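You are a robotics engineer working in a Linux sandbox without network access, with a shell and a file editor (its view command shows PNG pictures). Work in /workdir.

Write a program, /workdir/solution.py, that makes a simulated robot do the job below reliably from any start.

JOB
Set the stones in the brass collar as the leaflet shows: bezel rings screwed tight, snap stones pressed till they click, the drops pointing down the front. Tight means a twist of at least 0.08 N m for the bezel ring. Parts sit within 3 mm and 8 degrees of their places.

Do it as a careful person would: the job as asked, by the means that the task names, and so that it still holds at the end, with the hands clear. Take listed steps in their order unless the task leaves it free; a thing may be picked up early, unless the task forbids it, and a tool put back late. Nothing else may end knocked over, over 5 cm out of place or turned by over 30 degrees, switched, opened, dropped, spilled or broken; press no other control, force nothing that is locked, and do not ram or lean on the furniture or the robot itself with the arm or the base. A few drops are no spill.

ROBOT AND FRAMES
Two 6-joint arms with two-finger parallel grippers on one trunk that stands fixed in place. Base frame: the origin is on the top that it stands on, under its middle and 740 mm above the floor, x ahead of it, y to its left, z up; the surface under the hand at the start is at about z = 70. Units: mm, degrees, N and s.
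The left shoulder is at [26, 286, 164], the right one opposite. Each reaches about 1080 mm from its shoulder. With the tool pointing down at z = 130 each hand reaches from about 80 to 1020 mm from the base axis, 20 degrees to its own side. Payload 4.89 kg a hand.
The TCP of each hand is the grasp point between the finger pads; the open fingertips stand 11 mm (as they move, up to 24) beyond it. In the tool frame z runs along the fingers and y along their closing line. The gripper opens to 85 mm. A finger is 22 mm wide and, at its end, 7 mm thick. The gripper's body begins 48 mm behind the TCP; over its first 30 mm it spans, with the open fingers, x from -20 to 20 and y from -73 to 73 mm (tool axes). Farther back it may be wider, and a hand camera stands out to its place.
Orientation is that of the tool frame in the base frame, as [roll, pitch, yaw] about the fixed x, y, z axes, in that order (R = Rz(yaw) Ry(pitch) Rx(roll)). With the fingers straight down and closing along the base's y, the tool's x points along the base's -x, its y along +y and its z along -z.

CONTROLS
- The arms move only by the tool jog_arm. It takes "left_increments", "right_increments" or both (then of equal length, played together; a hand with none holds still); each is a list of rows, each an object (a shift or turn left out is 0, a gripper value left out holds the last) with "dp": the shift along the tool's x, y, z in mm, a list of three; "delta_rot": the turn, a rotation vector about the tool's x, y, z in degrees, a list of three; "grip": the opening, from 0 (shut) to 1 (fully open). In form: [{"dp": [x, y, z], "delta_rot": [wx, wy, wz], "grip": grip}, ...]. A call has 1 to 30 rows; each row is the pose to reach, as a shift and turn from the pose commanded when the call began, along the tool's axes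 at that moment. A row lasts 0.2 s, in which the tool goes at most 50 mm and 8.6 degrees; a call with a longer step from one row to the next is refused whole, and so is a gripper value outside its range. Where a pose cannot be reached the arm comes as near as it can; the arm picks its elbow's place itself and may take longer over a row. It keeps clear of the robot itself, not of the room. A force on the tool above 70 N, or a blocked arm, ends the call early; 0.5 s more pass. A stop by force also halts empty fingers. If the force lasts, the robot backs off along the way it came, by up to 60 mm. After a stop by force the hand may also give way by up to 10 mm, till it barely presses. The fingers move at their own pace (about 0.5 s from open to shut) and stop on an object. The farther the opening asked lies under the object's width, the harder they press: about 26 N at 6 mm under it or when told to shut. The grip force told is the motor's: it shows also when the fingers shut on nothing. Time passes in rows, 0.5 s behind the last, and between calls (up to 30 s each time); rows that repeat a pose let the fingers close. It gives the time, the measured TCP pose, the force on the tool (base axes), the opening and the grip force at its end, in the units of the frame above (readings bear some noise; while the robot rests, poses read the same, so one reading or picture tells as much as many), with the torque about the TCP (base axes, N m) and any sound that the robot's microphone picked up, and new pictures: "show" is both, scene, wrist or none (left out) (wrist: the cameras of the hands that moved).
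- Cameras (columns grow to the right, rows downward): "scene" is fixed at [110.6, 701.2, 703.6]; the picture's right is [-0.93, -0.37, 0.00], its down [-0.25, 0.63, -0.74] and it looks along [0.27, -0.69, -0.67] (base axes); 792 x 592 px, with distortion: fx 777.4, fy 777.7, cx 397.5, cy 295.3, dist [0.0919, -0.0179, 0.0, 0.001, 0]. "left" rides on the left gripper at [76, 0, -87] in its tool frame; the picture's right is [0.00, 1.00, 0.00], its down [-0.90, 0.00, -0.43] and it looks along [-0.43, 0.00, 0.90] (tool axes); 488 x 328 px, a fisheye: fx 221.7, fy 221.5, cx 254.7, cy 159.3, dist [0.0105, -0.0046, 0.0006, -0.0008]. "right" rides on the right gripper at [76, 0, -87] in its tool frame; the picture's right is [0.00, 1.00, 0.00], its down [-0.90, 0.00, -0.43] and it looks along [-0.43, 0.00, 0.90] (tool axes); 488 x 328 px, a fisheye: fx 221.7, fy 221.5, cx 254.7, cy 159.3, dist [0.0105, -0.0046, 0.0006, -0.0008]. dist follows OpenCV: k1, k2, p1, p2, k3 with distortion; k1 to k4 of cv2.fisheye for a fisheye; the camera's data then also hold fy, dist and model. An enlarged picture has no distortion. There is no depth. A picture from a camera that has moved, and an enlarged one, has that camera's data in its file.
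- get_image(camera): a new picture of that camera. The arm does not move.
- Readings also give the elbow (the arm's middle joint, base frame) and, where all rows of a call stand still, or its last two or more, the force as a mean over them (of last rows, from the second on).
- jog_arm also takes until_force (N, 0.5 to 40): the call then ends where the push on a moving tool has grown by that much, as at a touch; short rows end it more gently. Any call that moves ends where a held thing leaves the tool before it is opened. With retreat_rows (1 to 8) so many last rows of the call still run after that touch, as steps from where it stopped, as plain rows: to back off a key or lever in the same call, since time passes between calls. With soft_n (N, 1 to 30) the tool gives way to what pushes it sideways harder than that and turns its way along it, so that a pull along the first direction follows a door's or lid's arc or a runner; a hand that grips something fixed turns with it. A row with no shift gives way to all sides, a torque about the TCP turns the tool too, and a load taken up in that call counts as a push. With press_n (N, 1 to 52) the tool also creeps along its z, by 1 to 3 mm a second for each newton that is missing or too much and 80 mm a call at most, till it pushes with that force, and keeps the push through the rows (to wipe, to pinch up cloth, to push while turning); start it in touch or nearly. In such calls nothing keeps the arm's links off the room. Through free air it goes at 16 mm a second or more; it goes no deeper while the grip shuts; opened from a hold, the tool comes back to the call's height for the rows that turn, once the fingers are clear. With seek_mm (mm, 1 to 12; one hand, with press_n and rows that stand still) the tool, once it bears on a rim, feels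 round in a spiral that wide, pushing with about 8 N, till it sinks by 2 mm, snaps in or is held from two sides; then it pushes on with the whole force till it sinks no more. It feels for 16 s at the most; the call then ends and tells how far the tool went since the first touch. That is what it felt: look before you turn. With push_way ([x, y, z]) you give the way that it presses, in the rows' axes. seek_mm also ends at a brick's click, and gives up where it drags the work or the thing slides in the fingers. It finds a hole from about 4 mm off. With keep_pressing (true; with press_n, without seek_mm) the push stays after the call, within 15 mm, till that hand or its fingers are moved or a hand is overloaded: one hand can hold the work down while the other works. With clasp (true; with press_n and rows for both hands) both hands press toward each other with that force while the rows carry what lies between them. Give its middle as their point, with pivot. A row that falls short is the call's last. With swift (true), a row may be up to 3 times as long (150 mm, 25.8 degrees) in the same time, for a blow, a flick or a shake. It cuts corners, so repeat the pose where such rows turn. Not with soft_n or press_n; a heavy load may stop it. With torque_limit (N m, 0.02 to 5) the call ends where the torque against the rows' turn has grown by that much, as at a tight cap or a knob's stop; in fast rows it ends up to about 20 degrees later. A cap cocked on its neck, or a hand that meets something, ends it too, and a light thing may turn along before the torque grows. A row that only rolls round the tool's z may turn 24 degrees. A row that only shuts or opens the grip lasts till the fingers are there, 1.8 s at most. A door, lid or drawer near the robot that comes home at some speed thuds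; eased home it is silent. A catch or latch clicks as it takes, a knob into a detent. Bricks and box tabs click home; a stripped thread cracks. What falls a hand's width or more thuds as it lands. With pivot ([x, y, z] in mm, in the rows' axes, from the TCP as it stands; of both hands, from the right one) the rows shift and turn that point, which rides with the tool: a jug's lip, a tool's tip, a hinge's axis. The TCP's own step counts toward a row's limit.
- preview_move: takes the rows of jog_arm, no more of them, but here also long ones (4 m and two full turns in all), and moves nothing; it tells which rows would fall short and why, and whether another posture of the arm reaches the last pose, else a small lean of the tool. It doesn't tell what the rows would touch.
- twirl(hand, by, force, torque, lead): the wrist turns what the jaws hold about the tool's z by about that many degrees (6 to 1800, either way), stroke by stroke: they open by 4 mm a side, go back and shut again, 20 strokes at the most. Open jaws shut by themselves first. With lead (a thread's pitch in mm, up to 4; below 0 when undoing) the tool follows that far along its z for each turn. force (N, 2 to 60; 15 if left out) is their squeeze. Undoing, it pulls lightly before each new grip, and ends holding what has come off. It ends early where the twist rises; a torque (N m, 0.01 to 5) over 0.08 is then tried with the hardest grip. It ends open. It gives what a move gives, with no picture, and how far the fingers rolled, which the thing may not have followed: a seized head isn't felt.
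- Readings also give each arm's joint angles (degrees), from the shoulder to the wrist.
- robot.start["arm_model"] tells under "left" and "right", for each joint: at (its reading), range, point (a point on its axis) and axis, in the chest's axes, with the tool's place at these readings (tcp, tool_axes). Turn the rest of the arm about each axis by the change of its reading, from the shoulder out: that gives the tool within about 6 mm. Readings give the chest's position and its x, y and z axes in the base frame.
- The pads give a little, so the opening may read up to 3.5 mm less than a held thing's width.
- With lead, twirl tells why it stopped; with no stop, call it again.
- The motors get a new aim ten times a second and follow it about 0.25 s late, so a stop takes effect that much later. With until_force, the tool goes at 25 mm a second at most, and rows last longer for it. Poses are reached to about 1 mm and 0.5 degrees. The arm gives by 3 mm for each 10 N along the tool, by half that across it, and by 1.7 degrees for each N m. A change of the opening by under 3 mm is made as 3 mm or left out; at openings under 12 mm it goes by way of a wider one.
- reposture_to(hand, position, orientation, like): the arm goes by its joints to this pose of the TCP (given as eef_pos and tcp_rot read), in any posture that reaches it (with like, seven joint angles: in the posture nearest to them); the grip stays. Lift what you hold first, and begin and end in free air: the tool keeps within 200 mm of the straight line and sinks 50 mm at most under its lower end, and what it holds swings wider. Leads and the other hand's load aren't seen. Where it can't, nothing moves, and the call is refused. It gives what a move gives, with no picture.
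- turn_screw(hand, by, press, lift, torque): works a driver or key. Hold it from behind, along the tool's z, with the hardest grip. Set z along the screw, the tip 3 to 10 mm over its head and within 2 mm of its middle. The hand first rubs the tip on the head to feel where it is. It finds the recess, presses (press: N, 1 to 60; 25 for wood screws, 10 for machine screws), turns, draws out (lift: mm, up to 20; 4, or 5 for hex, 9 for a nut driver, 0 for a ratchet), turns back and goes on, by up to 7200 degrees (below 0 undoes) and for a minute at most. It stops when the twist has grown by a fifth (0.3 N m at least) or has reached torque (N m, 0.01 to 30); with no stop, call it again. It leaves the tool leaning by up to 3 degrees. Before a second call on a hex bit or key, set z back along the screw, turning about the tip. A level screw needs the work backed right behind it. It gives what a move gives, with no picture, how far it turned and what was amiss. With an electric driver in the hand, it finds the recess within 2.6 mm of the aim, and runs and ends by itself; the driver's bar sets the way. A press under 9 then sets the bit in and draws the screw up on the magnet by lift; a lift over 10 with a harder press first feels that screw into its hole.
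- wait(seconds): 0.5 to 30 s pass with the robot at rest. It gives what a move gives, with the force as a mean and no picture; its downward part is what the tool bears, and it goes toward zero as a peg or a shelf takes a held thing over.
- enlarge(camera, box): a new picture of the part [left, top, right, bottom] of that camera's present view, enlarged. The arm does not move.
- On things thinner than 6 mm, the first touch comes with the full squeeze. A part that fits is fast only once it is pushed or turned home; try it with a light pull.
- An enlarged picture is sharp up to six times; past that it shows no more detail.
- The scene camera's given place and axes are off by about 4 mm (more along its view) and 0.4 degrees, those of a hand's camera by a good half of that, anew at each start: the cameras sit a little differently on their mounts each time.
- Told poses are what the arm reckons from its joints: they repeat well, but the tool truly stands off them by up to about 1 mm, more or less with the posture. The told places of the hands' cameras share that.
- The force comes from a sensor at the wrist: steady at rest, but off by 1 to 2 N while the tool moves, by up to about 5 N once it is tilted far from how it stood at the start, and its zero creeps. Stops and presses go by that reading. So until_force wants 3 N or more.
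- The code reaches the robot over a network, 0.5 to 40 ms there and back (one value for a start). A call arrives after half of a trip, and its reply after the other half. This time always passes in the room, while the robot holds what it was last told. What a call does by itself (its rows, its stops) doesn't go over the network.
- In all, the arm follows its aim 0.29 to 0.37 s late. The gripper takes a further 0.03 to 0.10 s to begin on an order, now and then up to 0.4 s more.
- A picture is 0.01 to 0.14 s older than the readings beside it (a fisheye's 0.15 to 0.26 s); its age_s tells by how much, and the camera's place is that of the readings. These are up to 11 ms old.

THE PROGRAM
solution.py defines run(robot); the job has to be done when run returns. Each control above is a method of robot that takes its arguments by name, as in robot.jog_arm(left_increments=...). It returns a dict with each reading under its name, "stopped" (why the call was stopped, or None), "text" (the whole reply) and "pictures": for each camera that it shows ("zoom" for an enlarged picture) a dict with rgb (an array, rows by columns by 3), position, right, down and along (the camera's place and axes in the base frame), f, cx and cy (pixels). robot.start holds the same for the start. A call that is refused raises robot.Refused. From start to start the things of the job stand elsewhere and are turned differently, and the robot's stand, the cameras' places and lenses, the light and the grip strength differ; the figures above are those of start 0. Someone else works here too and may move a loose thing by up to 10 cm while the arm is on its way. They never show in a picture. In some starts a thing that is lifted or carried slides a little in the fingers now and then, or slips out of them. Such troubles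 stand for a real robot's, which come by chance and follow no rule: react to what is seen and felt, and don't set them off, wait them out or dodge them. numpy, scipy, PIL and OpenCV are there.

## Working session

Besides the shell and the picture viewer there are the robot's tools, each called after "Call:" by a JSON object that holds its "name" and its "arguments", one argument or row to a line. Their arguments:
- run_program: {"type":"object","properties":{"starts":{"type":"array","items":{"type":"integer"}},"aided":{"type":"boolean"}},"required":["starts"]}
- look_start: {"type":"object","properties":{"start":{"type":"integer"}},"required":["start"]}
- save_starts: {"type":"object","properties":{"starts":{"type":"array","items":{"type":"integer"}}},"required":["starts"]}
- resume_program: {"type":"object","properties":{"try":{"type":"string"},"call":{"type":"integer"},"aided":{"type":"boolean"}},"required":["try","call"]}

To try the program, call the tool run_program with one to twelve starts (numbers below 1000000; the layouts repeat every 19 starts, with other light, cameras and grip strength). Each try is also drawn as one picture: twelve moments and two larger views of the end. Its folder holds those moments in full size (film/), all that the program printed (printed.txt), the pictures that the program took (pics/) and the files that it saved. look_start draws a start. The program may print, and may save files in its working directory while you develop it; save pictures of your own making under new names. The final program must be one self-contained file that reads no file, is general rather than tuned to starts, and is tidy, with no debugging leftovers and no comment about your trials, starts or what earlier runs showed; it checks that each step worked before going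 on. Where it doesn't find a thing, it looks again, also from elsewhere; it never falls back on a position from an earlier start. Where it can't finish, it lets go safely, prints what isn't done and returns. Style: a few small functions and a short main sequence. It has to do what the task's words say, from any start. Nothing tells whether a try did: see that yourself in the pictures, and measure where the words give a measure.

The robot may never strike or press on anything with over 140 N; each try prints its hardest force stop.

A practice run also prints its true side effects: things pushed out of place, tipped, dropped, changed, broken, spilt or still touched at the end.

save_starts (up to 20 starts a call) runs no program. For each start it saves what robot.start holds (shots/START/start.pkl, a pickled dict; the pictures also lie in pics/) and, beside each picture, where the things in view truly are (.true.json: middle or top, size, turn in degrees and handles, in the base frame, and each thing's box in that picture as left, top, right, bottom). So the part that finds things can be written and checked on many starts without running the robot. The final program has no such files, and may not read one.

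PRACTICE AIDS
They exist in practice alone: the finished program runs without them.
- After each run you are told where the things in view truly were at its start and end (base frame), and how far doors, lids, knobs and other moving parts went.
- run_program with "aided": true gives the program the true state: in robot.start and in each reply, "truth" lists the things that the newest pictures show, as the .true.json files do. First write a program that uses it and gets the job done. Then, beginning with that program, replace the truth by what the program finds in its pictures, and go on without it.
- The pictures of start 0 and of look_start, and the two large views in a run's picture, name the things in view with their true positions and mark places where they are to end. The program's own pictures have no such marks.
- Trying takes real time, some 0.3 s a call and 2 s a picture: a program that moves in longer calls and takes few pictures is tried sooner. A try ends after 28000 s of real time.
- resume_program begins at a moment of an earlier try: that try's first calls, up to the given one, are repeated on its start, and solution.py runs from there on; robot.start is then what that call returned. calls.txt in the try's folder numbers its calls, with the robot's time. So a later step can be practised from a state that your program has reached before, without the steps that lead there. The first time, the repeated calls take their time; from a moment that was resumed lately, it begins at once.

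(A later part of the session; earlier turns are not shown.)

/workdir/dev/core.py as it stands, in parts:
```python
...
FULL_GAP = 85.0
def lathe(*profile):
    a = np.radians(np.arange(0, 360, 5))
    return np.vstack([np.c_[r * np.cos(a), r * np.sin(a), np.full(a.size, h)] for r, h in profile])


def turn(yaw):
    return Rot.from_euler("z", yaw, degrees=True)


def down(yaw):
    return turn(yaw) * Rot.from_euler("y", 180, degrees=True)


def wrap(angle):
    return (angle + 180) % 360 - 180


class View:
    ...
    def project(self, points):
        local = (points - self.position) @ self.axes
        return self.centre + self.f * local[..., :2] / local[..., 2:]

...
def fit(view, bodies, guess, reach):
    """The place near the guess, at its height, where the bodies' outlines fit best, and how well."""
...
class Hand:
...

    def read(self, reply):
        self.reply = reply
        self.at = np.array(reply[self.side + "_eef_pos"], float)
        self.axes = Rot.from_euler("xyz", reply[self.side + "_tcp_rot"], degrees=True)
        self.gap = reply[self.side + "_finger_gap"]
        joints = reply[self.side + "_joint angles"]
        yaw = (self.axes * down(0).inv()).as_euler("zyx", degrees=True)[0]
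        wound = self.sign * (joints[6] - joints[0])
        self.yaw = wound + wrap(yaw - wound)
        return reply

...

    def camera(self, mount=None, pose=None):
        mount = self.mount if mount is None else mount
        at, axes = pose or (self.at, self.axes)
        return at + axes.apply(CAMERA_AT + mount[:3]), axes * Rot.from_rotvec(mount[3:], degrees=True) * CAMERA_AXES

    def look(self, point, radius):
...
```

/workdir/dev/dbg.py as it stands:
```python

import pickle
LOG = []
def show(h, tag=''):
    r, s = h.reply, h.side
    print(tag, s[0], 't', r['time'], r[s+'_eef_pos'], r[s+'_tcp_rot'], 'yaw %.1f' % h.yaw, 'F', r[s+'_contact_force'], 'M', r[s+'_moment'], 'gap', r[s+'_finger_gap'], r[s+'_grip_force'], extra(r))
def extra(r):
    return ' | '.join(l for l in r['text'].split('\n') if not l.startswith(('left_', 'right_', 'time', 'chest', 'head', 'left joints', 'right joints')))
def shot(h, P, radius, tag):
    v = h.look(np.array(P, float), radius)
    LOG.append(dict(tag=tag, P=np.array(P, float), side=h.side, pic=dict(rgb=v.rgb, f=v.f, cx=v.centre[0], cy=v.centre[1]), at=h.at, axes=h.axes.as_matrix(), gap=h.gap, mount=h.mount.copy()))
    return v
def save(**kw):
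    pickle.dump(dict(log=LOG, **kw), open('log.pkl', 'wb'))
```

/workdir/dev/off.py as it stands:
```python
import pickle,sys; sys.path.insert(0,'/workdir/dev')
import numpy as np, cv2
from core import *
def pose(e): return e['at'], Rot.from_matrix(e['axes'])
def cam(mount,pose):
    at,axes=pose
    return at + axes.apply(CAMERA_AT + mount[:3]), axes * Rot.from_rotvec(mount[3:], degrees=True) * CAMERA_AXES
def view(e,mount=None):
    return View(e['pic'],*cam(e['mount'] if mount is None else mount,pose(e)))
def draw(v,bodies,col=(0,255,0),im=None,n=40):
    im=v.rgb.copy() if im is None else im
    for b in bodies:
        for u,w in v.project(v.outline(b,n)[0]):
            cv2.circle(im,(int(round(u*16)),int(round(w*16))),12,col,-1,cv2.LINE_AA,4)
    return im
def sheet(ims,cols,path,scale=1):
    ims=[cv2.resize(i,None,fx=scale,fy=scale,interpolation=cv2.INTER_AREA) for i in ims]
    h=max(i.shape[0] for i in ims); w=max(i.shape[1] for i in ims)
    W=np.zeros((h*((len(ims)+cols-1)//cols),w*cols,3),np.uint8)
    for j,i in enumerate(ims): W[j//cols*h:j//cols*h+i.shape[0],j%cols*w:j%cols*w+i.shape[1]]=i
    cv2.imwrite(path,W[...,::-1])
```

View /workdir/pics/a.png

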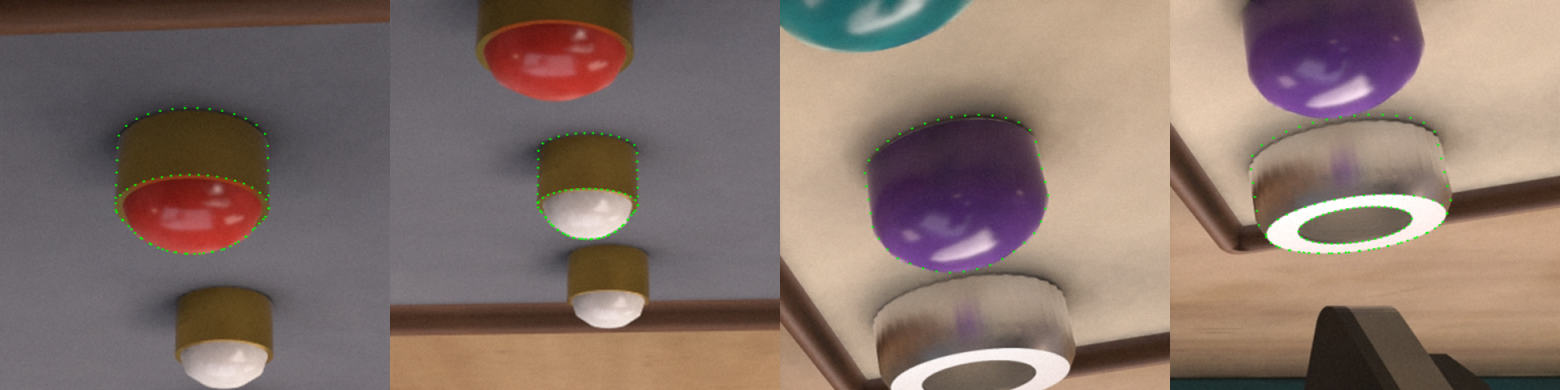

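```bash
cd /workdir && python3 - <<'EOF'
s=open('dev/core.py').read()
old=s[s.index("    def read(self, reply):"):s.index("    def camera(self")]
new='''    def read(self, reply, aim=None):
        self.reply = reply
        self.at = np.array(reply[self.side + "_eef_pos"], float)
        self.axes = Rot.from_euler("xyz", reply[self.side + "_tcp_rot"], degrees=True)
        self.gap = reply[self.side + "_finger_gap"]
        if aim and not reply["stopped"] and np.linalg.norm(aim[0] - self.at) < 3:
            self.aim, self.aim_axes, self.yaw = aim[0], down(aim[1]), aim[1]
        else:
            joints = reply[self.side + "_joint angles"]
            wound = self.sign * (joints[6] - joints[0])
            yaw = (self.axes * down(0).inv()).as_euler("zyx", degrees=True)[0]
            self.aim, self.aim_axes, self.yaw = self.at, self.axes, wound + wrap(yaw - wound)
        return reply

    def rows(self, target, yaw, step=40.0, sweep=8.0):
        shift, spin = target - self.aim, yaw - self.yaw
        count = int(max(1, np.ceil(np.linalg.norm(shift) / step), np.ceil(abs(spin) / sweep)))
        back = self.aim_axes.inv()
        return [{"dp": back.apply(shift * t).tolist(),
                 "delta_rot": (back * down(self.yaw + spin * t)).as_rotvec(degrees=True).tolist()}
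                for t in np.arange(1, count + 1) / count]

    def jog(self, rows, aim=None, **options):
        return self.read(self.robot.jog_arm(**{self.side + "_increments": rows}, **options), aim)

    def move(self, target, yaw=None, gap=None, step=40.0, **options):
        target, yaw = np.array(target, float), self.yaw if yaw is None else yaw
        if abs(yaw - self.yaw) > 170:
            self.move((self.aim + target) / 2, (self.yaw + yaw) / 2, gap, step)
        rows = self.rows(target, yaw, step)
        rows.append(dict(rows[-1]))
        if gap is not None:
            rows = [dict(row, grip=gap / FULL_GAP) for row in rows]
        return self.jog(rows, (target, yaw), **options)

    def grip(self, gap):
        return self.jog([{"grip": gap / FULL_GAP}] * 3, (self.aim, self.yaw))

    def point(self, local):
        return self.at + self.axes.apply(local)

    def centre(self, local, target, tolerance=0.3):
        for _ in range(5):
            miss = (target - self.point(local)) * [1, 1, 0]
            if np.linalg.norm(miss) < tolerance:
                break
            self.move(self.aim + 0.6 * miss)
        return miss

'''
s=s.replace(old,new)
s+='''

STUD = [lathe((1.63, 0)), lathe((2.8, -1.2))]
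STUD_TOP = 28.0
STUDS = np.array([(x, s * y, 0) for x, y in ((-81.27, 34.42), (-8.68, 75.39), (19.96, 76.63)) for s in (1, -1)])
CUPS = np.array([(-61.24, 0, 0), (-42.9, 56.45, 0), (-42.9, -56.45, 0)])


def on_collar(collar, local):
    return turn(collar[2]).apply(local) + [collar[0], collar[1], STUD_TOP]


def calibrate(hand, collar):
    seen = []

    def misses(x):
        out = []
        for view, pose, stud, pixel in seen:
            position, axes = hand.camera(x[:6], pose)
            local = axes.inv().apply(on_collar(x[6:], stud) - position)
            out.append((view.centre + view.f * local[:2] / local[2] - pixel) * local[2] / view.f)
        return np.r_[np.ravel(out), x[:3] * 0.01, x[3:6] * 0.1]

    for yaw, offset in ((0, (10, 45, 110)), (0, (-10, -45, 100)), (-90, (-30, -20, 110)), (-180, (-50, 20, 110))):
        hand.move(on_collar(collar, np.array(offset) * [1, hand.sign, 1]), yaw * hand.sign)
        for group in STUDS[[[0, 1], [2, 4], [3, 5]]]:
            view = hand.look(on_collar(collar, group).mean(0), 48)
            for stud in group:
                place, score = fit(view, STUD, on_collar(collar, stud), 9)
                if score > 0.6:
                    seen.append((view, (hand.at, hand.axes), stud, view.project(place)))
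        result = least_squares(misses, np.r_[hand.mount, collar], loss="soft_l1", f_scale=0.2)
        hand.mount, collar = result.x[:6], result.x[6:]
        print(len(seen), result.x.round(2), np.abs(result.fun).mean().round(3), np.abs(result.fun).max().round(2))
    return collar


def dome(r, foot, top):
    return [(r * np.cos(a), foot + (top - foot) * np.sin(a)) for a in np.radians(np.arange(0, 91, 15))]

STONE = [lathe((11.5, 0), *dome(11.5, 8.5, 15))]
RING = [lathe((9.6, 14)), lathe((15.1, 14))]
RED = [lathe((8.5, 8), *dome(7.55, 8, 12.5)), lathe(*dome(7.55, 8, 12.5))]
PEARL = [lathe((7, 8), *dome(6.1, 8, 12.5)), lathe(*dome(6.1, 8, 12.5))]
'''
open('dev/core.py','w').write(s)
EOF
cat dev/core.py dev/dbg.py > solution.py; cat >> solution.py <<'EOF'

def pick(h, P, bodies, width, tip, yaw, tag):
    P=np.r_[P[:2],4.]
    h.move(np.r_[P[:2],80]+down(yaw).apply([-20,0,0]),yaw,gap=width+14)
    v=shot(h,P+[0,0,8],30,'pre '+tag); P,s=fit(v,bodies,P,8); print(tag,P,s)
    h.move(P+[0,0,24+tip]); show(h,'down')
    h.grip(0); show(h,'grip')
    loc=h.axes.inv().apply(P-h.at); print('local',loc)
    shot(h,h.point(loc)+[0,0,8],25,'gripped '+tag)
    h.move(np.r_[h.aim[:2],80]); show(h,'up')
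    v=shot(h,h.point(loc)+[0,0,8],25,'held '+tag)
    return held(h,v,bodies,loc)
def held(h,v,bodies,loc):
    Q,s=fit(v,bodies,h.point(loc),4); loc=h.axes.inv().apply(Q-h.at); print('held',loc.round(2),s)
    return loc
def touch(h,P,tag):
    h.move(np.r_[P[:2],P[2]+24+8],gap=0); h.move(np.r_[P[:2],P[2]+24-6],step=1,until_force=4); show(h,'touch '+tag)
    h.move(h.aim+[0,0,25])
def run(robot):
    L, R = Hand(robot,'left'), Hand(robot,'right')
    L.move([300,280,330],0); R.move([300,-280,330],0)
    R.move([130,-190,590])
    collar=calibrate(L,np.array([310,-50,0.]))
    L.move([300,-50,100],0)
    touch(L,on_collar(collar,STUDS[0]+[0,3,0]),'stud')
    touch(L,on_collar(collar,CUPS[0]+[-13,0,0]),'cup')
    touch(L,on_collar(collar,[-25,35,-5]),'plate')
    touch(L,on_collar(collar,[40,0,2]),'neck')
    L.move([300,100,80]);L.move([383,200,80]); touch(L,np.array([383,200,4.]),'tray')
    loc=pick(L,np.array([404,248.]),STONE,23,4.3,0,'lapis')
    T=on_collar(collar,CUPS[0])
    L.move(np.r_[T[:2]+[35,0],80]); 
    v=shot(L,T,45,'cup'); 
    for k in (0,1): print(fit(v,STUD,on_collar(collar,STUDS[k]),3)[0]-on_collar(collar,STUDS[k]))
    L.move(T+[0,0,3]-down(0).apply(loc)); print(L.centre(loc,T)); show(L,'over cup')
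    loc=held(L,shot(L,L.point(loc)+[0,0,8],25,'over cup'),STONE,loc)
    L.move(L.aim-[0,0,10],step=1,until_force=4); show(L,'set'); print(L.point(loc))
    L.grip(31); show(L,'open')
    L.move(np.r_[T[:2]+[0,0],80]); shot(L,T,30,'placed lapis')
    loc=pick(L,np.array([440,182.]),RING,33,4,0,'ring')
    L.move(np.r_[T[:2]+[35,0],85]); 
    L.move(T+[0,0,12]-down(0).apply(loc)); print(L.centre(loc,T)); show(L,'over cup')
    loc=held(L,shot(L,L.point(loc)+[0,0,8],25,'over cup'),RING,loc)
    L.move(L.aim-[0,0,20],step=1,until_force=4); show(L,'set'); print(L.point(loc))
    shot(L,T,30,'ring set')
    save()
    print('mount',L.mount.tolist(),collar.tolist())
EOF
```

```text
(no output)
```

Call:
{"name": "run_program", "arguments": {
  "starts": [7]
}}

```text
start 7: the program ran to its end; ended at 84 s after 65 calls; force stops 0; side effects: collar bezel1 is still touched; picture: runs/010_start7/film.png
truly, at the start (base frame, mm): turquoise stone middle [319.0, 171.0, 12.0], turned -109.0 degrees; lapis stone middle [404.0, 248.0, 12.0], turned -109.0 degrees; turquoise stone middle [335.0, 218.0, 12.0], turned -109.0 degrees; bezel ring middle [458.0, 234.0, 11.0], turned -109.0 degrees; bezel ring middle [440.0, 182.0, 11.0], turned -109.0 degrees; bezel ring middle [422.0, 130.0, 11.0], turned -109.0 degrees; pink drop snap stone middle [214.0, -247.0, 10.0], turned -85.0 degrees; pink drop snap stone middle [218.0, -297.0, 10.0], turned -85.0 degrees; red snap stone middle [225.0, -347.0, 10.0], turned -85.0 degrees; red snap stone middle [302.0, -240.0, 10.0], turned -85.0 degrees; pearl snap stone middle [306.0, -290.0, 10.0], turned -85.0 degrees; pearl snap stone middle [310.0, -340.0, 10.0], turned -85.0 degrees; leaflet middle [635.0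, -46.0, 203.0], turned -90.0 degrees; stone tray middle [387.0, 200.0, 5.0], turned -109.0 degrees; amethyst stone middle [371.0, 153.0, 12.0], turned -109.0 degrees; jade stone middle [352.0, 266.0, 12.0], turned -109.0 degrees
truly, at the end (base frame, mm): turquoise stone middle [319.0, 171.0, 12.0], turned -109.0 degrees; lapis stone middle [248.0, -51.0, 32.0], turned -109.0 degrees; turquoise stone middle [335.0, 218.0, 12.0], turned -109.0 degrees; bezel ring middle [458.0, 234.0, 11.0], turned -109.0 degrees; bezel ring middle [249.0, -51.0, 33.0], turned -106.0 degrees; bezel ring middle [422.0, 130.0, 11.0], turned -109.0 degrees; pink drop snap stone middle [214.0, -247.0, 10.0], turned -85.0 degrees; pink drop snap stone middle [218.0, -297.0, 10.0], turned -85.0 degrees; red snap stone middle [225.0, -347.0, 10.0], turned -85.0 degrees; red snap stone middle [302.0, -240.0, 10.0], turned -85.0 degrees; pearl snap stone middle [306.0, -290.0, 10.0], turned -85.0 degrees; pearl snap stone middle [310.0, -340.0, 10.0], turned -85.0 degrees; brass collar middle [309.0, -50.0, 25.0], turned -90.0 degrees; amethyst stone middle [371.0, 153.0, 12.0], turned -109.0 degrees; setting tray middle [261.0, -294.0, 5.0], turned -85.0 degrees; stone tray middle [387.0, 200.0, 5.0], turned -109.0 degrees
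25.2 stopped in row 11 (left hand): the force on the tool changed by as much as was asked; the commanded pose now lies on the row's line, as far along as the tool got
lapis [402.7  247.56   4.  ] 0.638663
down l t 57.5 [402.6, 247.9, 32.0] [179.9, 0.0, -180.0] yaw 0.0 F [0.2, 0.0, 0.2] M [0.01, 0.03, 0.01] gap 36.7 0.2 
grip l t 58.9 [402.6, 247.9, 32.1] [-180.0, 0.0, -180.0] yaw 0.0 F [-0.2, -0.1, 0.7] M [0.02, -0.01, 0.0] gap 22.4 30.6 
local [-0.1  -0.34 28.1 ]
up l t 60.2 [402.2, 247.9, 80.3] [179.9, 0.0, -180.0] yaw 0.0 F [0.0, -0.5, -0.4] M [0.08, 0.0, 0.01] gap 22.4 30.7 
held [-0.7  0.9 28.1] 0.6404955
[0.2625 0.45   0.    ]
[0.2625 0.45   0.    ]
[ 0.17899251  0.14505141 -0.        ]
over cup l t 64.3 [247.9, -51.3, 60.2] [-179.9, -0.2, -180.0] yaw 0.0 F [0.5, -0.5, -0.3] M [0.09, 0.09, 0.01] gap 22.4 30.6 
held [-0.74 -0.18 28.1 ] 0.6128757
set l t 67.2 [247.6, -50.9, 52.2] [-179.9, -0.2, -180.0] yaw 0.0 F [0.2, -0.4, 0.7] M [0.06, 0.03, 0.02] gap 22.4 30.8 stopped in row 11 (left hand): the force on the tool changed by as much as was asked; the commanded pose now lies on the row's line, as far along as the tool got
[248.24189554 -51.12905076  24.09403556]
open l t 68.6 [247.6, -50.9, 52.1] [-179.9, -0.2, -180.0] yaw 0.0 F [0.2, -0.4, 0.1] M [0.08, 0.05, 0.02] gap 30.8 0.2 
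ring [439.72 181.76   4.  ] 1.1895448
down l t 73.5 [439.7, 182.3, 31.3] [-179.9, -0.1, -180.0] yaw 0.0 F [-0.1, -0.2, 0.5] M [0.05, 0.01, -0.01] gap 46.7 0.1 
grip l t 75.0 [439.6, 182.3, 31.5] [-179.9, -0.1, -180.0] yaw 0.0 F [-0.1, -0.2, 0.3] M [0.04, -0.03, 0.0] gap 32.4 31.4 
local [-0.16799635 -0.49200309 27.50064927]
up l t 76.3 [439.2, 182.0, 79.4] [-179.9, -0.2, -180.0] yaw 0.0 F [0.2, -0.2, -0.7] M [0.04, 0.06, 0.01] gap 32.4 30.8 
held [-0.13  0.31 27.5 ] 1.1105709
[ 0.04888476 -0.16399935 -0.        ]
over cup l t 79.7 [248.6, -50.4, 67.2] [-179.9, -0.2, -180.0] yaw 0.0 F [0.0, -0.5, 0.0] M [0.1, 0.01, 0.01] gap 32.4 30.5 
held [-0.09  0.35 27.5 ] 1.3283229
set l t 83.8 [248.8, -50.6, 53.1] [-179.9, -0.1, -180.0] yaw 0.0 F [0.0, -0.5, 0.6] M [0.09, -0.02, 0.01] gap 32.1 30.2 stopped in row 17 (left hand): the force on the tool changed by as much as was asked; the commanded pose now lies on the row's line, as far along as the tool got
[248.84000012 -50.3         25.59986037]
mount [3.0176379296672935, -0.6295959595529717, -3.0394222401094715, 0.11369652134937284, -0.10054316434594587, -0.20559164830227203] [309.9205757203348, -50.10841242888191, 0.1829902720824022]
```

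```bash
cd /workdir && cut -c1-200 runs/010_start7/printed.txt; tail -3 runs/010_start7/calls.txt; python3 -c "
import sys; sys.path.insert(0,'dev')
from off import *
L=pickle.load(open('runs/010_start7/log.pkl','rb'))['log']
print([e['tag'] for e in L]); sheet([e['pic']['rgb'] for e in L],6,'pics/a.png',0.5)"
```

```text
6 [ 0.0000e+00  1.0000e-02 -3.3900e+00  1.0000e-01 -2.0000e-02 -0.0000e+00
  3.1251e+02 -4.9840e+01 -1.0000e-02] 0.048 0.13
12 [ 0.0000e+00  0.0000e+00 -3.0400e+00  1.5000e-01 -1.0000e-01 -2.0000e-01
  3.1293e+02 -4.9630e+01  2.0000e-01] 0.079 0.19
18 [ 3.1200e+00 -5.2000e-01 -3.0000e+00  1.4000e-01 -1.4000e-01 -2.0000e-01
  3.0993e+02 -5.0130e+01  1.9000e-01] 0.079 0.19
24 [ 3.0200e+00 -6.3000e-01 -3.0400e+00  1.1000e-01 -1.0000e-01 -2.1000e-01
  3.0992e+02 -5.0110e+01  1.8000e-01] 0.075 0.22
touch stud l t 31.0 [228.5, -13.1, 51.6] [179.9, -0.1, -180.0] yaw -0.0 F [-0.3, -0.4, 0.0] M [0.08, -0.05, 0.0] gap 0.0 24.8 stopped in row 11 (left hand): the force on the tool changed by as much as
touch cup l t 36.0 [236.1, -50.5, 51.6] [-179.9, 0.1, -180.0] yaw -0.0 F [0.2, 0.0, 0.9] M [0.03, 0.04, 0.02] gap 0.0 21.1 stopped in row 11 (left hand): the force on the tool changed by as much as wa
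touch plate l t 40.1 [284.1, -15.2, 51.7] [-179.9, 0.1, -180.0] yaw -0.0 F [-0.2, -0.1, 0.2] M [0.04, -0.05, 0.0] gap 0.0 25.1 stopped in row 6 (left hand): the force on the tool changed by as much as
touch neck l t 45.4 [350.4, -49.7, 51.6] [179.9, 0.0, -180.0] yaw 0.0 F [0.5, -0.4, 0.5] M [0.08, 0.03, 0.01] gap 0.0 24.9 stopped in row 12 (left hand): the force on the tool changed by as much as wa
touch tray l t 53.8 [382.7, 199.8, 27.6] [179.9, 0.0, -180.0] yaw 0.0 F [0.2, -0.4, 0.7] M [0.06, 0.02, 0.01] gap 0.0 25.2 stopped in row 11 (left hand): the force on the tool changed by as much as wa
lapis [402.7  247.56   4.  ] 0.638663
down l t 57.5 [402.6, 247.9, 32.0] [179.9, 0.0, -180.0] yaw 0.0 F [0.2, 0.0, 0.2] M [0.01, 0.03, 0.01] gap 36.7 0.2 
grip l t 58.9 [402.6, 247.9, 32.1] [-180.0, 0.0, -180.0] yaw 0.0 F [-0.2, -0.1, 0.7] M [0.02, -0.01, 0.0] gap 22.4 30.6 
local [-0.1  -0.34 28.1 ]
up l t 60.2 [402.2, 247.9, 80.3] [179.9, 0.0, -180.0] yaw 0.0 F [0.0, -0.5, -0.4] M [0.08, 0.0, 0.01] gap 22.4 30.7 
held [-0.7  0.9 28.1] 0.6404955
[0.2625 0.45   0.    ]
[0.2625 0.45   0.    ]
[ 0.17899251  0.14505141 -0.        ]
over cup l t 64.3 [247.9, -51.3, 60.2] [-179.9, -0.2, -180.0] yaw 0.0 F [0.5, -0.5, -0.3] M [0.09, 0.09, 0.01] gap 22.4 30.6 
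held [-0.74 -0.18 28.1 ] 0.6128757
set l t 67.2 [247.6, -50.9, 52.2] [-179.9, -0.2, -180.0] yaw 0.0 F [0.2, -0.4, 0.7] M [0.06, 0.03, 0.02] gap 22.4 30.8 stopped in row 11 (left hand): the force on the tool changed by as much as was as
[248.24189554 -51.12905076  24.09403556]
open l t 68.6 [247.6, -50.9, 52.1] [-179.9, -0.2, -180.0] yaw 0.0 F [0.2, -0.4, 0.1] M [0.08, 0.05, 0.02] gap 30.8 0.2 
ring [439.72 181.76   4.  ] 1.1895448
down l t 73.5 [439.7, 182.3, 31.3] [-179.9, -0.1, -180.0] yaw 0.0 F [-0.1, -0.2, 0.5] M [0.05, 0.01, -0.01] gap 46.7 0.1 
grip l t 75.0 [439.6, 182.3, 31.5] [-179.9, -0.1, -180.0] yaw 0.0 F [-0.1, -0.2, 0.3] M [0.04, -0.03, 0.0] gap 32.4 31.4 
local [-0.16799635 -0.49200309 27.50064927]
up l t 76.3 [439.2, 182.0, 79.4] [-179.9, -0.2, -180.0] yaw 0.0 F [0.2, -0.2, -0.7] M [0.04, 0.06, 0.01] gap 32.4 30.8 
held [-0.13  0.31 27.5 ] 1.1105709
[ 0.04888476 -0.16399935 -0.        ]
over cup l t 79.7 [248.6, -50.4, 67.2] [-179.9, -0.2, -180.0] yaw 0.0 F [0.0, -0.5, 0.0] M [0.1, 0.01, 0.01] gap 32.4 30.5 
held [-0.09  0.35 27.5 ] 1.3283229
set l t 83.8 [248.8, -50.6, 53.1] [-179.9, -0.1, -180.0] yaw 0.0 F [0.0, -0.5, 0.6] M [0.09, -0.02, 0.01] gap 32.1 30.2 stopped in row 17 (left hand): the force on the tool changed by as much as was a
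[248.84000012 -50.3         25.59986037]
mount [3.0176379296672935, -0.6295959595529717, -3.0394222401094715, 0.11369652134937284, -0.10054316434594587, -0.20559164830227203] [309.9205757203348, -50.10841242888191, 0.1829902720824022]
63 79.8 s enlarge
64 83.8 s jog_arm
65 83.8 s enlarge
['pre lapis', 'gripped lapis', 'held lapis', 'cup', 'over cup', 'placed lapis', 'pre ring', 'gripped ring', 'held ring', 'over cup', 'ring set']
```

View /workdir/pics/a.png

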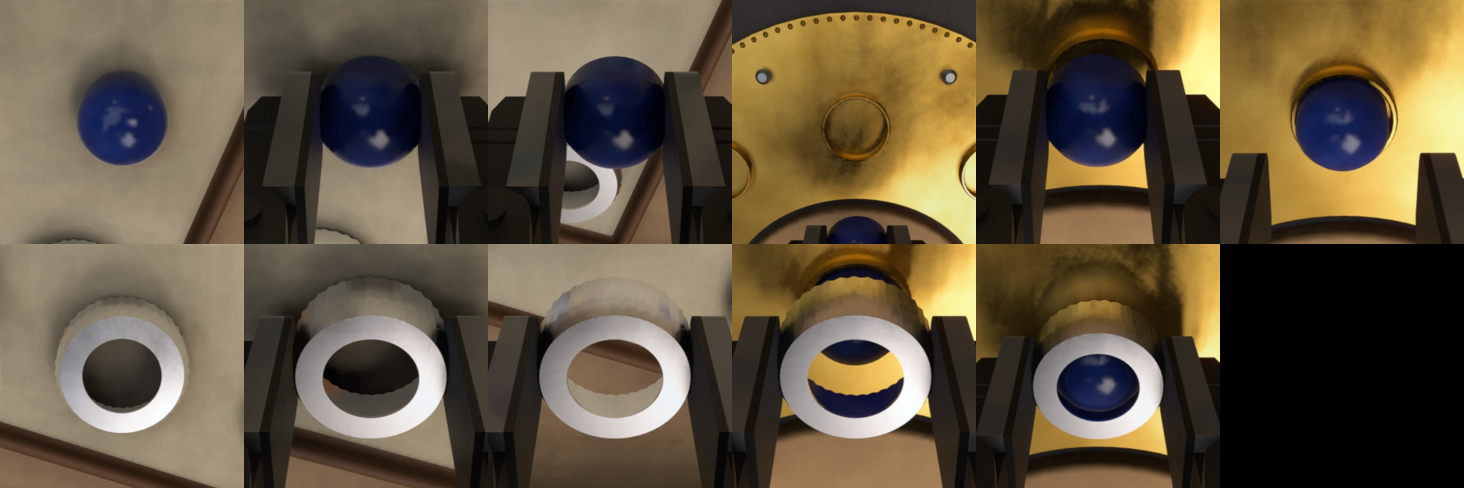

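```bash
cd /workdir && cat >> dev/dbg.py <<'EOF'
def resume(robot):
    robot.start.setdefault('pictures', {})
    for s in ('left', 'right'):
        robot.start['pictures'][s] = robot.get_image(camera=s)['pictures'][s]
    return Hand(robot, 'left'), Hand(robot, 'right')
EOF
cat dev/core.py dev/dbg.py > solution.py; cat >> solution.py <<'EOF'

def run(robot):
    L, R = resume(robot)
    L.mount=np.array([3.02,-0.63,-3.04,0.11,-0.10,-0.21]); collar=np.array([309.92,-50.11,0.18])
    T=on_collar(collar,CUPS[0])
    for i in range(6):
        L.jog([dict(delta_rot=[0,0,5*k]) for k in range(1,7)]+[dict(delta_rot=[0,0,30])]*2, press_n=5, torque_limit=0.15); show(L,'turn')
    shot(L,T,30,'turned')
    for i in range(4):
        L.read(robot.twirl(hand='left',by=180,force=25,torque=0.12,lead=1.5)); show(L,'twirl')
        shot(L,T,30,'twirled')
    save()
EOF
```

```text
(no output)
```

Call:
{"name": "resume_program", "arguments": {
  "try": "runs/010_start7",
  "call": 64
}}

```text
start 7: the program ran to its end; ended at 200 s after 17 calls; force stops 0; side effects: none; picture: runs/011_start7/film.png
truly, at the start (base frame, mm): turquoise stone middle [319.0, 171.0, 12.0], turned -109.0 degrees; lapis stone middle [404.0, 248.0, 12.0], turned -109.0 degrees; turquoise stone middle [335.0, 218.0, 12.0], turned -109.0 degrees; bezel ring middle [458.0, 234.0, 11.0], turned -109.0 degrees; bezel ring middle [440.0, 182.0, 11.0], turned -109.0 degrees; bezel ring middle [422.0, 130.0, 11.0], turned -109.0 degrees; pink drop snap stone middle [214.0, -247.0, 10.0], turned -85.0 degrees; pink drop snap stone middle [218.0, -297.0, 10.0], turned -85.0 degrees; red snap stone middle [225.0, -347.0, 10.0], turned -85.0 degrees; red snap stone middle [302.0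, -240.0, 10.0], turned -85.0 degrees; pearl snap stone middle [306.0, -290.0, 10.0], turned -85.0 degrees; pearl snap stone middle [310.0, -340.0, 10.0], turned -85.0 degrees; leaflet middle [635.0, -46.0, 203.0], turned -90.0 degrees; stone tray middle [387.0, 200.0, 5.0], turned -109.0 degrees; amethyst stone middle [371.0, 153.0, 12.0], turned -109.0 degrees; jade stone middle [352.0, 266.0, 12.0], turned -109.0 degrees
truly, at the end (base frame, mm): turquoise stone middle [319.0, 171.0, 12.0], turned -109.0 degrees; lapis stone middle [248.0, -46.0, 32.0], turned -112.0 degrees; turquoise stone middle [335.0, 218.0, 12.0], turned -109.0 degrees; bezel ring middle [458.0, 234.0, 11.0], turned -109.0 degrees; bezel ring middle [248.0, -46.0, 31.0], turned -109.0 degrees; bezel ring middle [422.0, 130.0, 11.0], turned -109.0 degrees; pink drop snap stone middle [214.0, -247.0, 10.0], turned -85.0 degrees; pink drop snap stone middle [218.0, -297.0, 10.0], turned -85.0 degrees; red snap stone middle [225.0, -347.0, 10.0], turned -85.0 degrees; red snap stone middle [302.0, -240.0, 10.0], turned -85.0 degrees; pearl snap stone middle [306.0, -290.0, 10.0], turned -85.0 degrees; pearl snap stone middle [310.0, -340.0, 10.0], turned -85.0 degrees; brass collar middle [309.0, -50.0, 25.0], turned -93.0 degrees; amethyst stone middle [371.0, 153.0, 12.0], turned -109.0 degrees; setting tray middle [261.0, -294.0, 5.0], turned -85.0 degrees; stone tray middle [387.0, 200.0, 5.0], turned -109.0 degrees
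turn l t 86.1 [248.8, -50.6, 53.0] [-179.9, -0.1, 150.0] yaw -30.0 F [-1.3, 0.7, 5.7] M [0.13, -0.01, 0.02] gap 32.1 29.8 
turn l t 88.4 [248.7, -50.8, 53.0] [-179.9, -0.1, 120.0] yaw -60.0 F [-0.1, 0.6, 2.7] M [0.04, 0.09, 0.02] gap 32.1 29.7 
turn l t 90.7 [248.5, -50.9, 52.9] [-179.9, -0.1, 90.0] yaw -90.0 F [-0.9, 1.2, 5.8] M [0.1, 0.08, 0.05] gap 32.1 30.2 
turn l t 92.9 [248.4, -51.2, 52.9] [-179.9, -0.1, 60.0] yaw -120.0 F [-1.0, 1.5, 5.7] M [0.06, 0.05, 0.01] gap 32.1 29.7 
turn l t 95.2 [248.8, -51.2, 52.9] [-179.9, 0.2, 29.9] yaw -150.1 F [-0.7, 0.8, 2.8] M [0.04, -0.01, 0.03] gap 32.1 29.4 
turn l t 97.4 [248.7, -51.1, 52.8] [-179.9, 0.2, 0.3] yaw -179.7 F [-1.3, 1.9, 5.4] M [0.02, 0.01, 0.04] gap 32.1 30.2 
twirl l t 122.0 [249.5, -50.6, 52.1] [-179.8, 0.2, 0.3] yaw -179.7 F [-0.1, 0.2, 0.2] M [-0.03, 0.0, 0.02] gap 48.3 0.2 fingers rolled: 180.0 | strokes: 3
twirl l t 146.9 [250.0, -50.2, 51.9] [-179.6, 0.1, 0.3] yaw -179.7 F [-0.3, -0.1, 0.3] M [0.03, -0.04, 0.02] gap 48.3 0.1 fingers rolled: 180.0 | strokes: 3
twirl l t 179.7 [248.9, -49.4, 51.2] [-179.4, 0.0, -0.2] yaw -180.2 F [0.3, -0.2, 0.1] M [0.04, 0.05, 0.0] gap 48.3 0.1 fingers rolled: 147.0 | strokes: 4 | stopped: the twist at the wrist rose to the torque asked for
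twirl l t 199.9 [249.2, -48.6, 51.2] [179.7, -0.7, 114.3] yaw -65.7 F [-0.1, -0.1, 0.4] M [0.05, -0.01, 0.0] gap 48.3 0.0 fingers rolled: 1.0 | strokes: 2 | stopped: the twist at the wrist rose to the torque asked for
```

```bash
cd /workdir && cat dev/core.py dev/dbg.py > solution.py; cat >> solution.py <<'EOF'

def run(robot):
    L, R = resume(robot)
    L.mount=np.array([3.02,-0.63,-3.04,0.11,-0.10,-0.21]); collar=np.array([309.92,-50.11,0.18])
    T=on_collar(collar,CUPS[0])
    def stroke(deg,step,**kw):
        n=int(abs(deg)/step)
        L.jog([dict(delta_rot=[0,0,deg*k/n]) for k in range(1,n+1)]+[dict(delta_rot=[0,0,deg])]*3, **kw)
    def back():
        L.grip(44); stroke(-170,10); L.grip(0)
    for i in range(2):
        stroke(170,10,press_n=4,torque_limit=0.15); show(L,'turn'); back(); show(L,'back')
    stroke(100,10,press_n=4,torque_limit=0.15); show(L,'turn')
    L.grip(44); stroke(-100,10); L.grip(0)
    for i in range(18):
        stroke(10,5,press_n=4); show(L,'step')
    shot(L,T,30,'turned')
    save()
EOF
```

```text
(no output)
```

Call:
{"name": "resume_program", "arguments": {
  "try": "runs/010_start7",
  "call": 64
}}

```text
start 7: the program ran to its end; ended at 148 s after 33 calls; force stops 0; side effects: collar bezel1 is still touched; picture: runs/012_start7/film.png
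truly, at the start (base frame, mm): turquoise stone middle [319.0, 171.0, 12.0], turned -109.0 degrees; lapis stone middle [404.0, 248.0, 12.0], turned -109.0 degrees; turquoise stone middle [335.0, 218.0, 12.0], turned -109.0 degrees; bezel ring middle [458.0, 234.0, 11.0], turned -109.0 degrees; bezel ring middle [440.0, 182.0, 11.0], turned -109.0 degrees; bezel ring middle [422.0, 130.0, 11.0], turned -109.0 degrees; pink drop snap stone middle [214.0, -247.0, 10.0], turned -85.0 degrees; pink drop snap stone middle [218.0, -297.0, 10.0], turned -85.0 degrees; red snap stone middle [225.0, -347.0, 10.0], turned -85.0 degrees; red snap stone middle [302.0, -240.0, 10.0], turned -85.0 degrees; pearl snap stone middle [306.0, -290.0, 10.0], turned -85.0 degrees; pearl snap stone middle [310.0, -340.0, 10.0], turned -85.0 degrees; leaflet middle [635.0, -46.0, 203.0], turned -90.0 degrees; stone tray middle [387.0, 200.0, 5.0], turned -109.0 degrees; amethyst stone middle [371.0, 153.0, 12.0], turned -109.0 degrees; jade stone middle [352.0, 266.0, 12.0], turned -109.0 degrees
truly, at the end (base frame, mm): turquoise stone middle [319.0, 171.0, 12.0], turned -109.0 degrees; lapis stone middle [249.0, -51.0, 32.0], turned -109.0 degrees; turquoise stone middle [335.0, 218.0, 12.0], turned -109.0 degrees; bezel ring middle [458.0, 234.0, 11.0], turned -109.0 degrees; bezel ring middle [249.0, -50.0, 31.0], turned -6.0 degrees; bezel ring middle [422.0, 130.0, 11.0], turned -109.0 degrees; pink drop snap stone middle [214.0, -247.0, 10.0], turned -85.0 degrees; pink drop snap stone middle [218.0, -297.0, 10.0], turned -85.0 degrees; red snap stone middle [225.0, -347.0, 10.0], turned -85.0 degrees; red snap stone middle [302.0, -240.0, 10.0], turned -85.0 degrees; pearl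 snap stone middle [306.0, -290.0, 10.0], turned -85.0 degrees; pearl snap stone middle [310.0, -340.0, 10.0], turned -85.0 degrees; brass collar middle [309.0, -51.0, 25.0], turned -90.0 degrees; amethyst stone middle [371.0, 153.0, 12.0], turned -109.0 degrees; setting tray middle [261.0, -294.0, 5.0], turned -85.0 degrees; stone tray middle [387.0, 200.0, 5.0], turned -109.0 degrees
9, 0.0, 9.8] yaw -170.2 F [-0.7, 0.5, 5.8] M [0.13, 0.04, 0.03] gap 32.7 30.6 
back l t 108.7 [248.8, -50.4, 49.6] [179.9, 0.0, 179.9] yaw 0.0 F [-0.3, 0.3, 1.7] M [0.04, 0.01, -0.01] gap 33.2 30.8 
turn l t 112.0 [248.7, -50.4, 49.4] [-180.0, 0.1, 79.9] yaw -100.1 F [-0.5, 0.7, 2.7] M [0.06, 0.0, 0.02] gap 33.2 30.7 
step l t 119.8 [248.6, -50.4, 47.8] [179.9, 0.1, 170.2] yaw -9.8 F [-1.3, 1.0, 5.1] M [0.11, -0.03, 0.02] gap 32.7 30.3 
step l t 121.4 [248.6, -50.4, 47.8] [179.9, 0.1, 160.0] yaw -20.0 F [-0.3, 0.7, 3.1] M [0.04, 0.04, 0.03] gap 32.7 30.8 
step l t 123.1 [248.6, -50.3, 47.8] [179.9, 0.1, 150.0] yaw -30.0 F [-0.4, 1.3, 5.1] M [0.06, 0.07, 0.01] gap 32.7 30.9 
step l t 124.8 [248.6, -50.3, 47.8] [179.9, 0.1, 140.1] yaw -39.9 F [-1.0, 0.9, 5.5] M [0.11, 0.0, 0.03] gap 32.7 30.7 
step l t 126.4 [248.6, -50.3, 47.7] [179.9, 0.1, 130.3] yaw -49.7 F [-0.7, 0.9, 5.5] M [0.09, 0.04, 0.03] gap 32.7 30.8 
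step l t 128.1 [248.6, -50.3, 47.7] [180.0, 0.1, 120.3] yaw -59.7 F [-0.6, 0.9, 5.5] M [0.12, 0.05, 0.02] gap 32.7 30.7 
step l t 129.7 [248.6, -50.3, 47.7] [180.0, 0.1, 110.2] yaw -69.8 F [-0.5, 1.1, 5.4] M [0.09, 0.04, 0.02] gap 32.7 31.1 
step l t 131.4 [248.6, -50.3, 47.7] [-180.0, 0.1, 100.0] yaw -80.0 F [-0.5, 1.4, 5.6] M [0.04, 0.04, 0.04] gap 32.7 30.8 
step l t 133.0 [248.6, -50.2, 47.7] [-180.0, 0.1, 90.2] yaw -89.8 F [-0.4, 0.4, 3.1] M [0.1, -0.01, 0.02] gap 32.7 30.8 
step l t 134.7 [248.7, -50.2, 47.6] [-180.0, 0.1, 80.1] yaw -99.9 F [-0.7, 1.3, 5.2] M [0.07, 0.04, 0.03] gap 32.7 30.6 
step l t 136.3 [248.7, -50.2, 47.6] [-180.0, 0.1, 70.0] yaw -110.0 F [-0.3, 0.4, 2.8] M [0.1, 0.01, 0.01] gap 32.7 30.8 
step l t 138.0 [248.7, -50.3, 47.6] [180.0, 0.2, 60.1] yaw -119.9 F [0.0, 0.3, 3.0] M [0.11, 0.04, 0.02] gap 32.7 30.6 
step l t 139.6 [248.7, -50.3, 47.6] [180.0, 0.2, 50.1] yaw -129.9 F [-0.3, 0.6, 3.0] M [0.04, 0.0, 0.02] gap 32.7 30.3 
step l t 141.3 [248.7, -50.3, 47.6] [-180.0, 0.2, 40.0] yaw -140.0 F [-0.1, 0.3, 2.8] M [0.11, 0.02, 0.05] gap 32.7 30.6 
step l t 142.9 [248.8, -50.3, 47.6] [-180.0, 0.2, 30.2] yaw -149.8 F [-0.8, 1.3, 5.6] M [0.07, 0.04, 0.03] gap 32.7 30.5 
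step l t 144.6 [248.8, -50.3, 47.6] [180.0, 0.2, 20.0] yaw -160.0 F [-1.2, 1.5, 5.4] M [0.05, -0.02, 0.02] gap 32.7 30.9 
step l t 146.2 [248.8, -50.3, 47.6] [180.0, 0.2, 10.1] yaw -169.9 F [-1.1, 1.3, 5.7] M [0.08, -0.02, 0.02] gap 32.7 30.5 
step l t 147.9 [248.8, -50.3, 47.6] [-180.0, 0.2, 0.0] yaw -180.0 F [-0.4, 1.2, 5.5] M [0.08, 0.06, 0.02] gap 32.7 31.1
```

```bash
cd /workdir && tail -2 runs/012_start7/calls.txt; cat dev/core.py dev/dbg.py > solution.py; cat >> solution.py <<'EOF'

def run(robot):
    L, R = resume(robot)
    def stroke(deg,step,**kw):
        n=max(1,int(abs(deg)/step))
        L.jog([dict(delta_rot=[0,0,deg*k/n]) for k in range(1,n+1)]+[dict(delta_rot=[0,0,deg])]*3, **kw)
    L.grip(44); L.move(L.aim+[0,0,5]); stroke(-200,10); L.grip(0)
    stroke(70,10,torque_limit=0.1); show(L)
    for i in range(30):
        stroke(4,2); r=L.reply; print(round(L.yaw,1), r['left_eef_pos'], r['left_contact_force'], r['left_moment'], extra(r))
EOF
```

```text
96 147.9 s jog_arm
97 147.9 s enlarge
```

Call:
{"name": "resume_program", "arguments": {
  "try": "runs/012_start7",
  "call": 96
}}

```text
start 7: the program ran to its end; ended at 210 s after 37 calls; force stops 0; side effects: collar bezel1 is still touched; picture: runs/013_start7/film.png
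truly, at the start (base frame, mm): turquoise stone middle [319.0, 171.0, 12.0], turned -109.0 degrees; lapis stone middle [404.0, 248.0, 12.0], turned -109.0 degrees; turquoise stone middle [335.0, 218.0, 12.0], turned -109.0 degrees; bezel ring middle [458.0, 234.0, 11.0], turned -109.0 degrees; bezel ring middle [440.0, 182.0, 11.0], turned -109.0 degrees; bezel ring middle [422.0, 130.0, 11.0], turned -109.0 degrees; pink drop snap stone middle [214.0, -247.0, 10.0], turned -85.0 degrees; pink drop snap stone middle [218.0, -297.0, 10.0], turned -85.0 degrees; red snap stone middle [225.0, -347.0, 10.0], turned -85.0 degrees; red snap stone middle [302.0, -240.0, 10.0], turned -85.0 degrees; pearl snap stone middle [306.0, -290.0, 10.0], turned -85.0 degrees; pearl snap stone middle [310.0, -340.0, 10.0], turned -85.0 degrees; leaflet middle [635.0, -46.0, 203.0], turned -90.0 degrees; stone tray middle [387.0, 200.0, 5.0], turned -109.0 degrees; amethyst stone middle [371.0, 153.0, 12.0], turned -109.0 degrees; jade stone middle [352.0, 266.0, 12.0], turned -109.0 degrees
truly, at the end (base frame, mm): turquoise stone middle [319.0, 171.0, 12.0], turned -109.0 degrees; lapis stone middle [251.0, -48.0, 32.0], turned -111.0 degrees; bezel ring middle [458.0, 234.0, 11.0], turned -109.0 degrees; bezel ring middle [252.0, -48.0, 31.0], turned -109.0 degrees; bezel ring middle [422.0, 130.0, 11.0], turned -109.0 degrees; pink drop snap stone middle [214.0, -247.0, 10.0], turned -85.0 degrees; pink drop snap stone middle [218.0, -297.0, 10.0], turned -85.0 degrees; red snap stone middle [225.0, -347.0, 10.0], turned -85.0 degrees; red snap stone middle [302.0, -240.0, 10.0], turned -85.0 degrees; pearl snap stone middle [306.0, -290.0, 10.0], turned -85.0 degrees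; pearl snap stone middle [310.0, -340.0, 10.0], turned -85.0 degrees; brass collar middle [312.0, -51.0, 25.0], turned -92.0 degrees; amethyst stone middle [371.0, 153.0, 12.0], turned -109.0 degrees; setting tray middle [261.0, -294.0, 5.0], turned -85.0 degrees; stone tray middle [387.0, 200.0, 5.0], turned -109.0 degrees; jade stone middle [352.0, 266.0, 12.0], turned -109.0 degrees
 l t 160.3 [249.1, -50.5, 50.9] [-179.9, 0.0, 130.0] yaw -50.0 F [0.1, 0.0, -0.2] M [0.04, -0.03, 0.0] gap 33.2 30.6 
-53.9 [249.1, -50.5, 50.9] [-0.2, -0.3, -0.2] [0.07, -0.03, 0.05] 
-58.0 [249.2, -50.5, 50.9] [0.1, -0.1, 0.0] [0.05, 0.03, 0.05] 
-61.7 [249.2, -50.5, 50.9] [0.1, -0.2, 0.4] [0.07, 0.02, 0.07] 
-65.7 [249.1, -50.3, 50.9] [-0.1, 0.5, 0.1] [0.15, 0.02, 0.1] 
-69.8 [248.9, -50.3, 50.9] [-0.5, 0.9, 0.0] [0.0, -0.04, 0.08] 
-73.5 [248.7, -50.2, 50.9] [0.0, 1.4, 0.1] [-0.02, -0.01, 0.14] 
-77.8 [248.4, -50.1, 50.8] [0.6, 3.9, 0.4] [0.14, 0.08, 0.13] 
-81.8 [248.8, -50.5, 50.8] [0.0, 3.1, 0.0] [0.08, 0.0, 0.11] 
-85.8 [248.8, -50.5, 50.9] [0.3, -0.9, -0.1] [0.07, 0.03, 0.05] 
-89.6 [248.7, -50.2, 50.9] [-0.1, 0.3, -0.2] [0.14, 0.04, 0.13] 
-93.7 [248.6, -50.4, 50.8] [0.7, 2.6, 0.1] [0.07, 0.02, 0.18] 
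-97.1 [248.6, -50.3, 50.8] [-1.8, 3.6, 1.0] [0.12, 0.04, 0.4] 
-101.4 [248.6, -49.8, 50.5] [0.2, 2.6, -0.2] [0.1, 0.04, 0.36] 
-105.5 [248.6, -50.4, 50.7] [0.7, 3.0, 0.1] [0.1, 0.07, 0.33] 
-109.7 [248.8, -51.1, 50.5] [-1.5, -1.9, 0.0] [0.02, 0.13, 0.24] 
-113.5 [248.6, -50.9, 50.4] [-1.1, 0.2, 0.1] [0.02, 0.11, 0.17] 
-117.5 [248.3, -50.8, 50.4] [-1.3, -0.1, 0.1] [0.09, 0.04, 0.13] 
-121.8 [248.4, -51.0, 50.4] [-2.2, 0.2, 0.0] [0.03, 0.11, 0.07] 
-125.4 [248.1, -50.4, 50.4] [-2.4, 1.0, -0.2] [0.04, 0.06, 0.29] 
-129.2 [247.8, -49.9, 50.3] [-4.0, 1.6, 0.6] [0.14, 0.15, 0.49] 
-133.3 [247.6, -49.5, 50.3] [-6.2, 2.5, 1.1] [0.17, 0.16, 0.44] 
-137.1 [247.5, -49.4, 50.1] [-5.0, 2.7, 0.3] [0.11, 0.18, 0.37] 
-141.5 [247.8, -49.5, 50.2] [-2.2, 0.8, -0.2] [0.19, 0.2, 0.23] 
-145.7 [248.0, -49.7, 50.2] [-2.2, 2.6, 0.2] [0.08, 0.05, 0.16] 
-150.0 [248.6, -51.0, 50.4] [-2.0, 1.8, 0.3] [0.11, 0.08, 0.08] 
-153.3 [248.0, -50.1, 50.4] [-2.1, 2.2, -0.3] [0.1, 0.07, 0.24] 
-157.1 [247.8, -49.6, 50.3] [-2.9, 4.2, 0.3] [0.04, 0.0, 0.5] 
-161.2 [247.9, -49.3, 50.5] [-3.8, 4.8, -0.1] [0.17, 0.1, 0.44] 
-165.4 [248.0, -49.2, 50.6] [-4.1, 5.4, 0.3] [0.08, 0.11, 0.34] 
-169.4 [247.9, -49.0, 50.6] [-2.2, 4.5, 0.1] [0.04, 0.07, 0.31]
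```

```bash
cd /workdir && tail -5 runs/011_start7/calls.txt; cat >> dev/dbg.py <<'EOF'
def xpick(h, P, bodies, width, tip, yaw, tag):
    P=np.r_[P[:2],4.]
    h.move(np.r_[P[:2],80]+down(yaw).apply([-20,0,0]),yaw,gap=width+14)
    v=shot(h,P+[0,0,8],30,'pre '+tag); P,s=fit(v,bodies,P,8)
    h.move(P+[0,0,24+tip]); h.grip(0)
    loc=h.axes.inv().apply(P-h.at)
    h.move(np.r_[h.aim[:2],80])
    return xheld(h,shot(h,h.point(loc)+[0,0,8],20,'held '+tag),bodies,loc)
def xheld(h,v,bodies,loc):
    Q,s=fit(v,bodies,h.point(loc),4); loc=h.axes.inv().apply(Q-h.at); print('held',loc.round(2),s,h.gap)
    return loc
def brief(h,loc,T):
    r=h.reply; s=h.side
    print((h.point(loc)-T).round(1), r[s+'_contact_force'], h.gap, extra(r)[:150])
EOF
cat dev/core.py dev/dbg.py > solution.py; cat >> solution.py <<'EOF'

def run(robot):
    L, R = resume(robot)
    L.mount=np.array([3.02,-0.63,-3.04,0.11,-0.10,-0.21]); collar=np.array([309.3,-50.11,-3])
    def stroke(deg,step,**kw):
        n=max(1,int(abs(deg)/step))
        L.jog([dict(delta_rot=[0,0,deg*k/n]) for k in range(1,n+1)]+[dict(delta_rot=[0,0,deg])]*3, **kw)
    L.grip(0); out=[L.reply['left_moment'][2]]
    for i in range(14):
        stroke(-3,3); out.append(L.reply['left_moment'][2])
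    print('undo',out)
    L.grip(45); L.move(L.aim+[0,0,40]); L.move([300,-150,90],0)
    for P,body,w,k,off in [((302,-240),RED,17,3,0),((306,-290),PEARL,14,0,1.2)]:
        loc=xpick(L,np.array(P,float),body,w,2.5,0,'snap')
        T=on_collar(collar,STUDS[k])
        L.move(np.r_[T[:2]+[35,0],80]); T,s=fit(shot(L,T,20,'stud'),STUD,T,9); print(T,s)
        L.move(T+[0,off,3]-down(0).apply(loc)); L.centre(loc,T+[0,off,0])
        loc=xheld(L,shot(L,L.point(loc)+[0,0,8],20,'over'),body,loc)
        L.move(L.aim-[0,0,10],step=1,until_force=4); brief(L,loc,T)
        for i in range(14):
            L.jog([dict(dp=[0,0,1])]*4); brief(L,loc,T)
            if 'click' in L.reply['text'] or L.reply['left_contact_force'][2]>45: break
        L.move(L.at); L.grip(w+8); L.move(L.aim+[0,0,40]); shot(L,T,20,'placed')
    save()
EOF
```

```text
77 146.9 s enlarge
78 179.7 s twirl
79 179.8 s enlarge
80 199.9 s twirl
81 199.9 s enlarge
```

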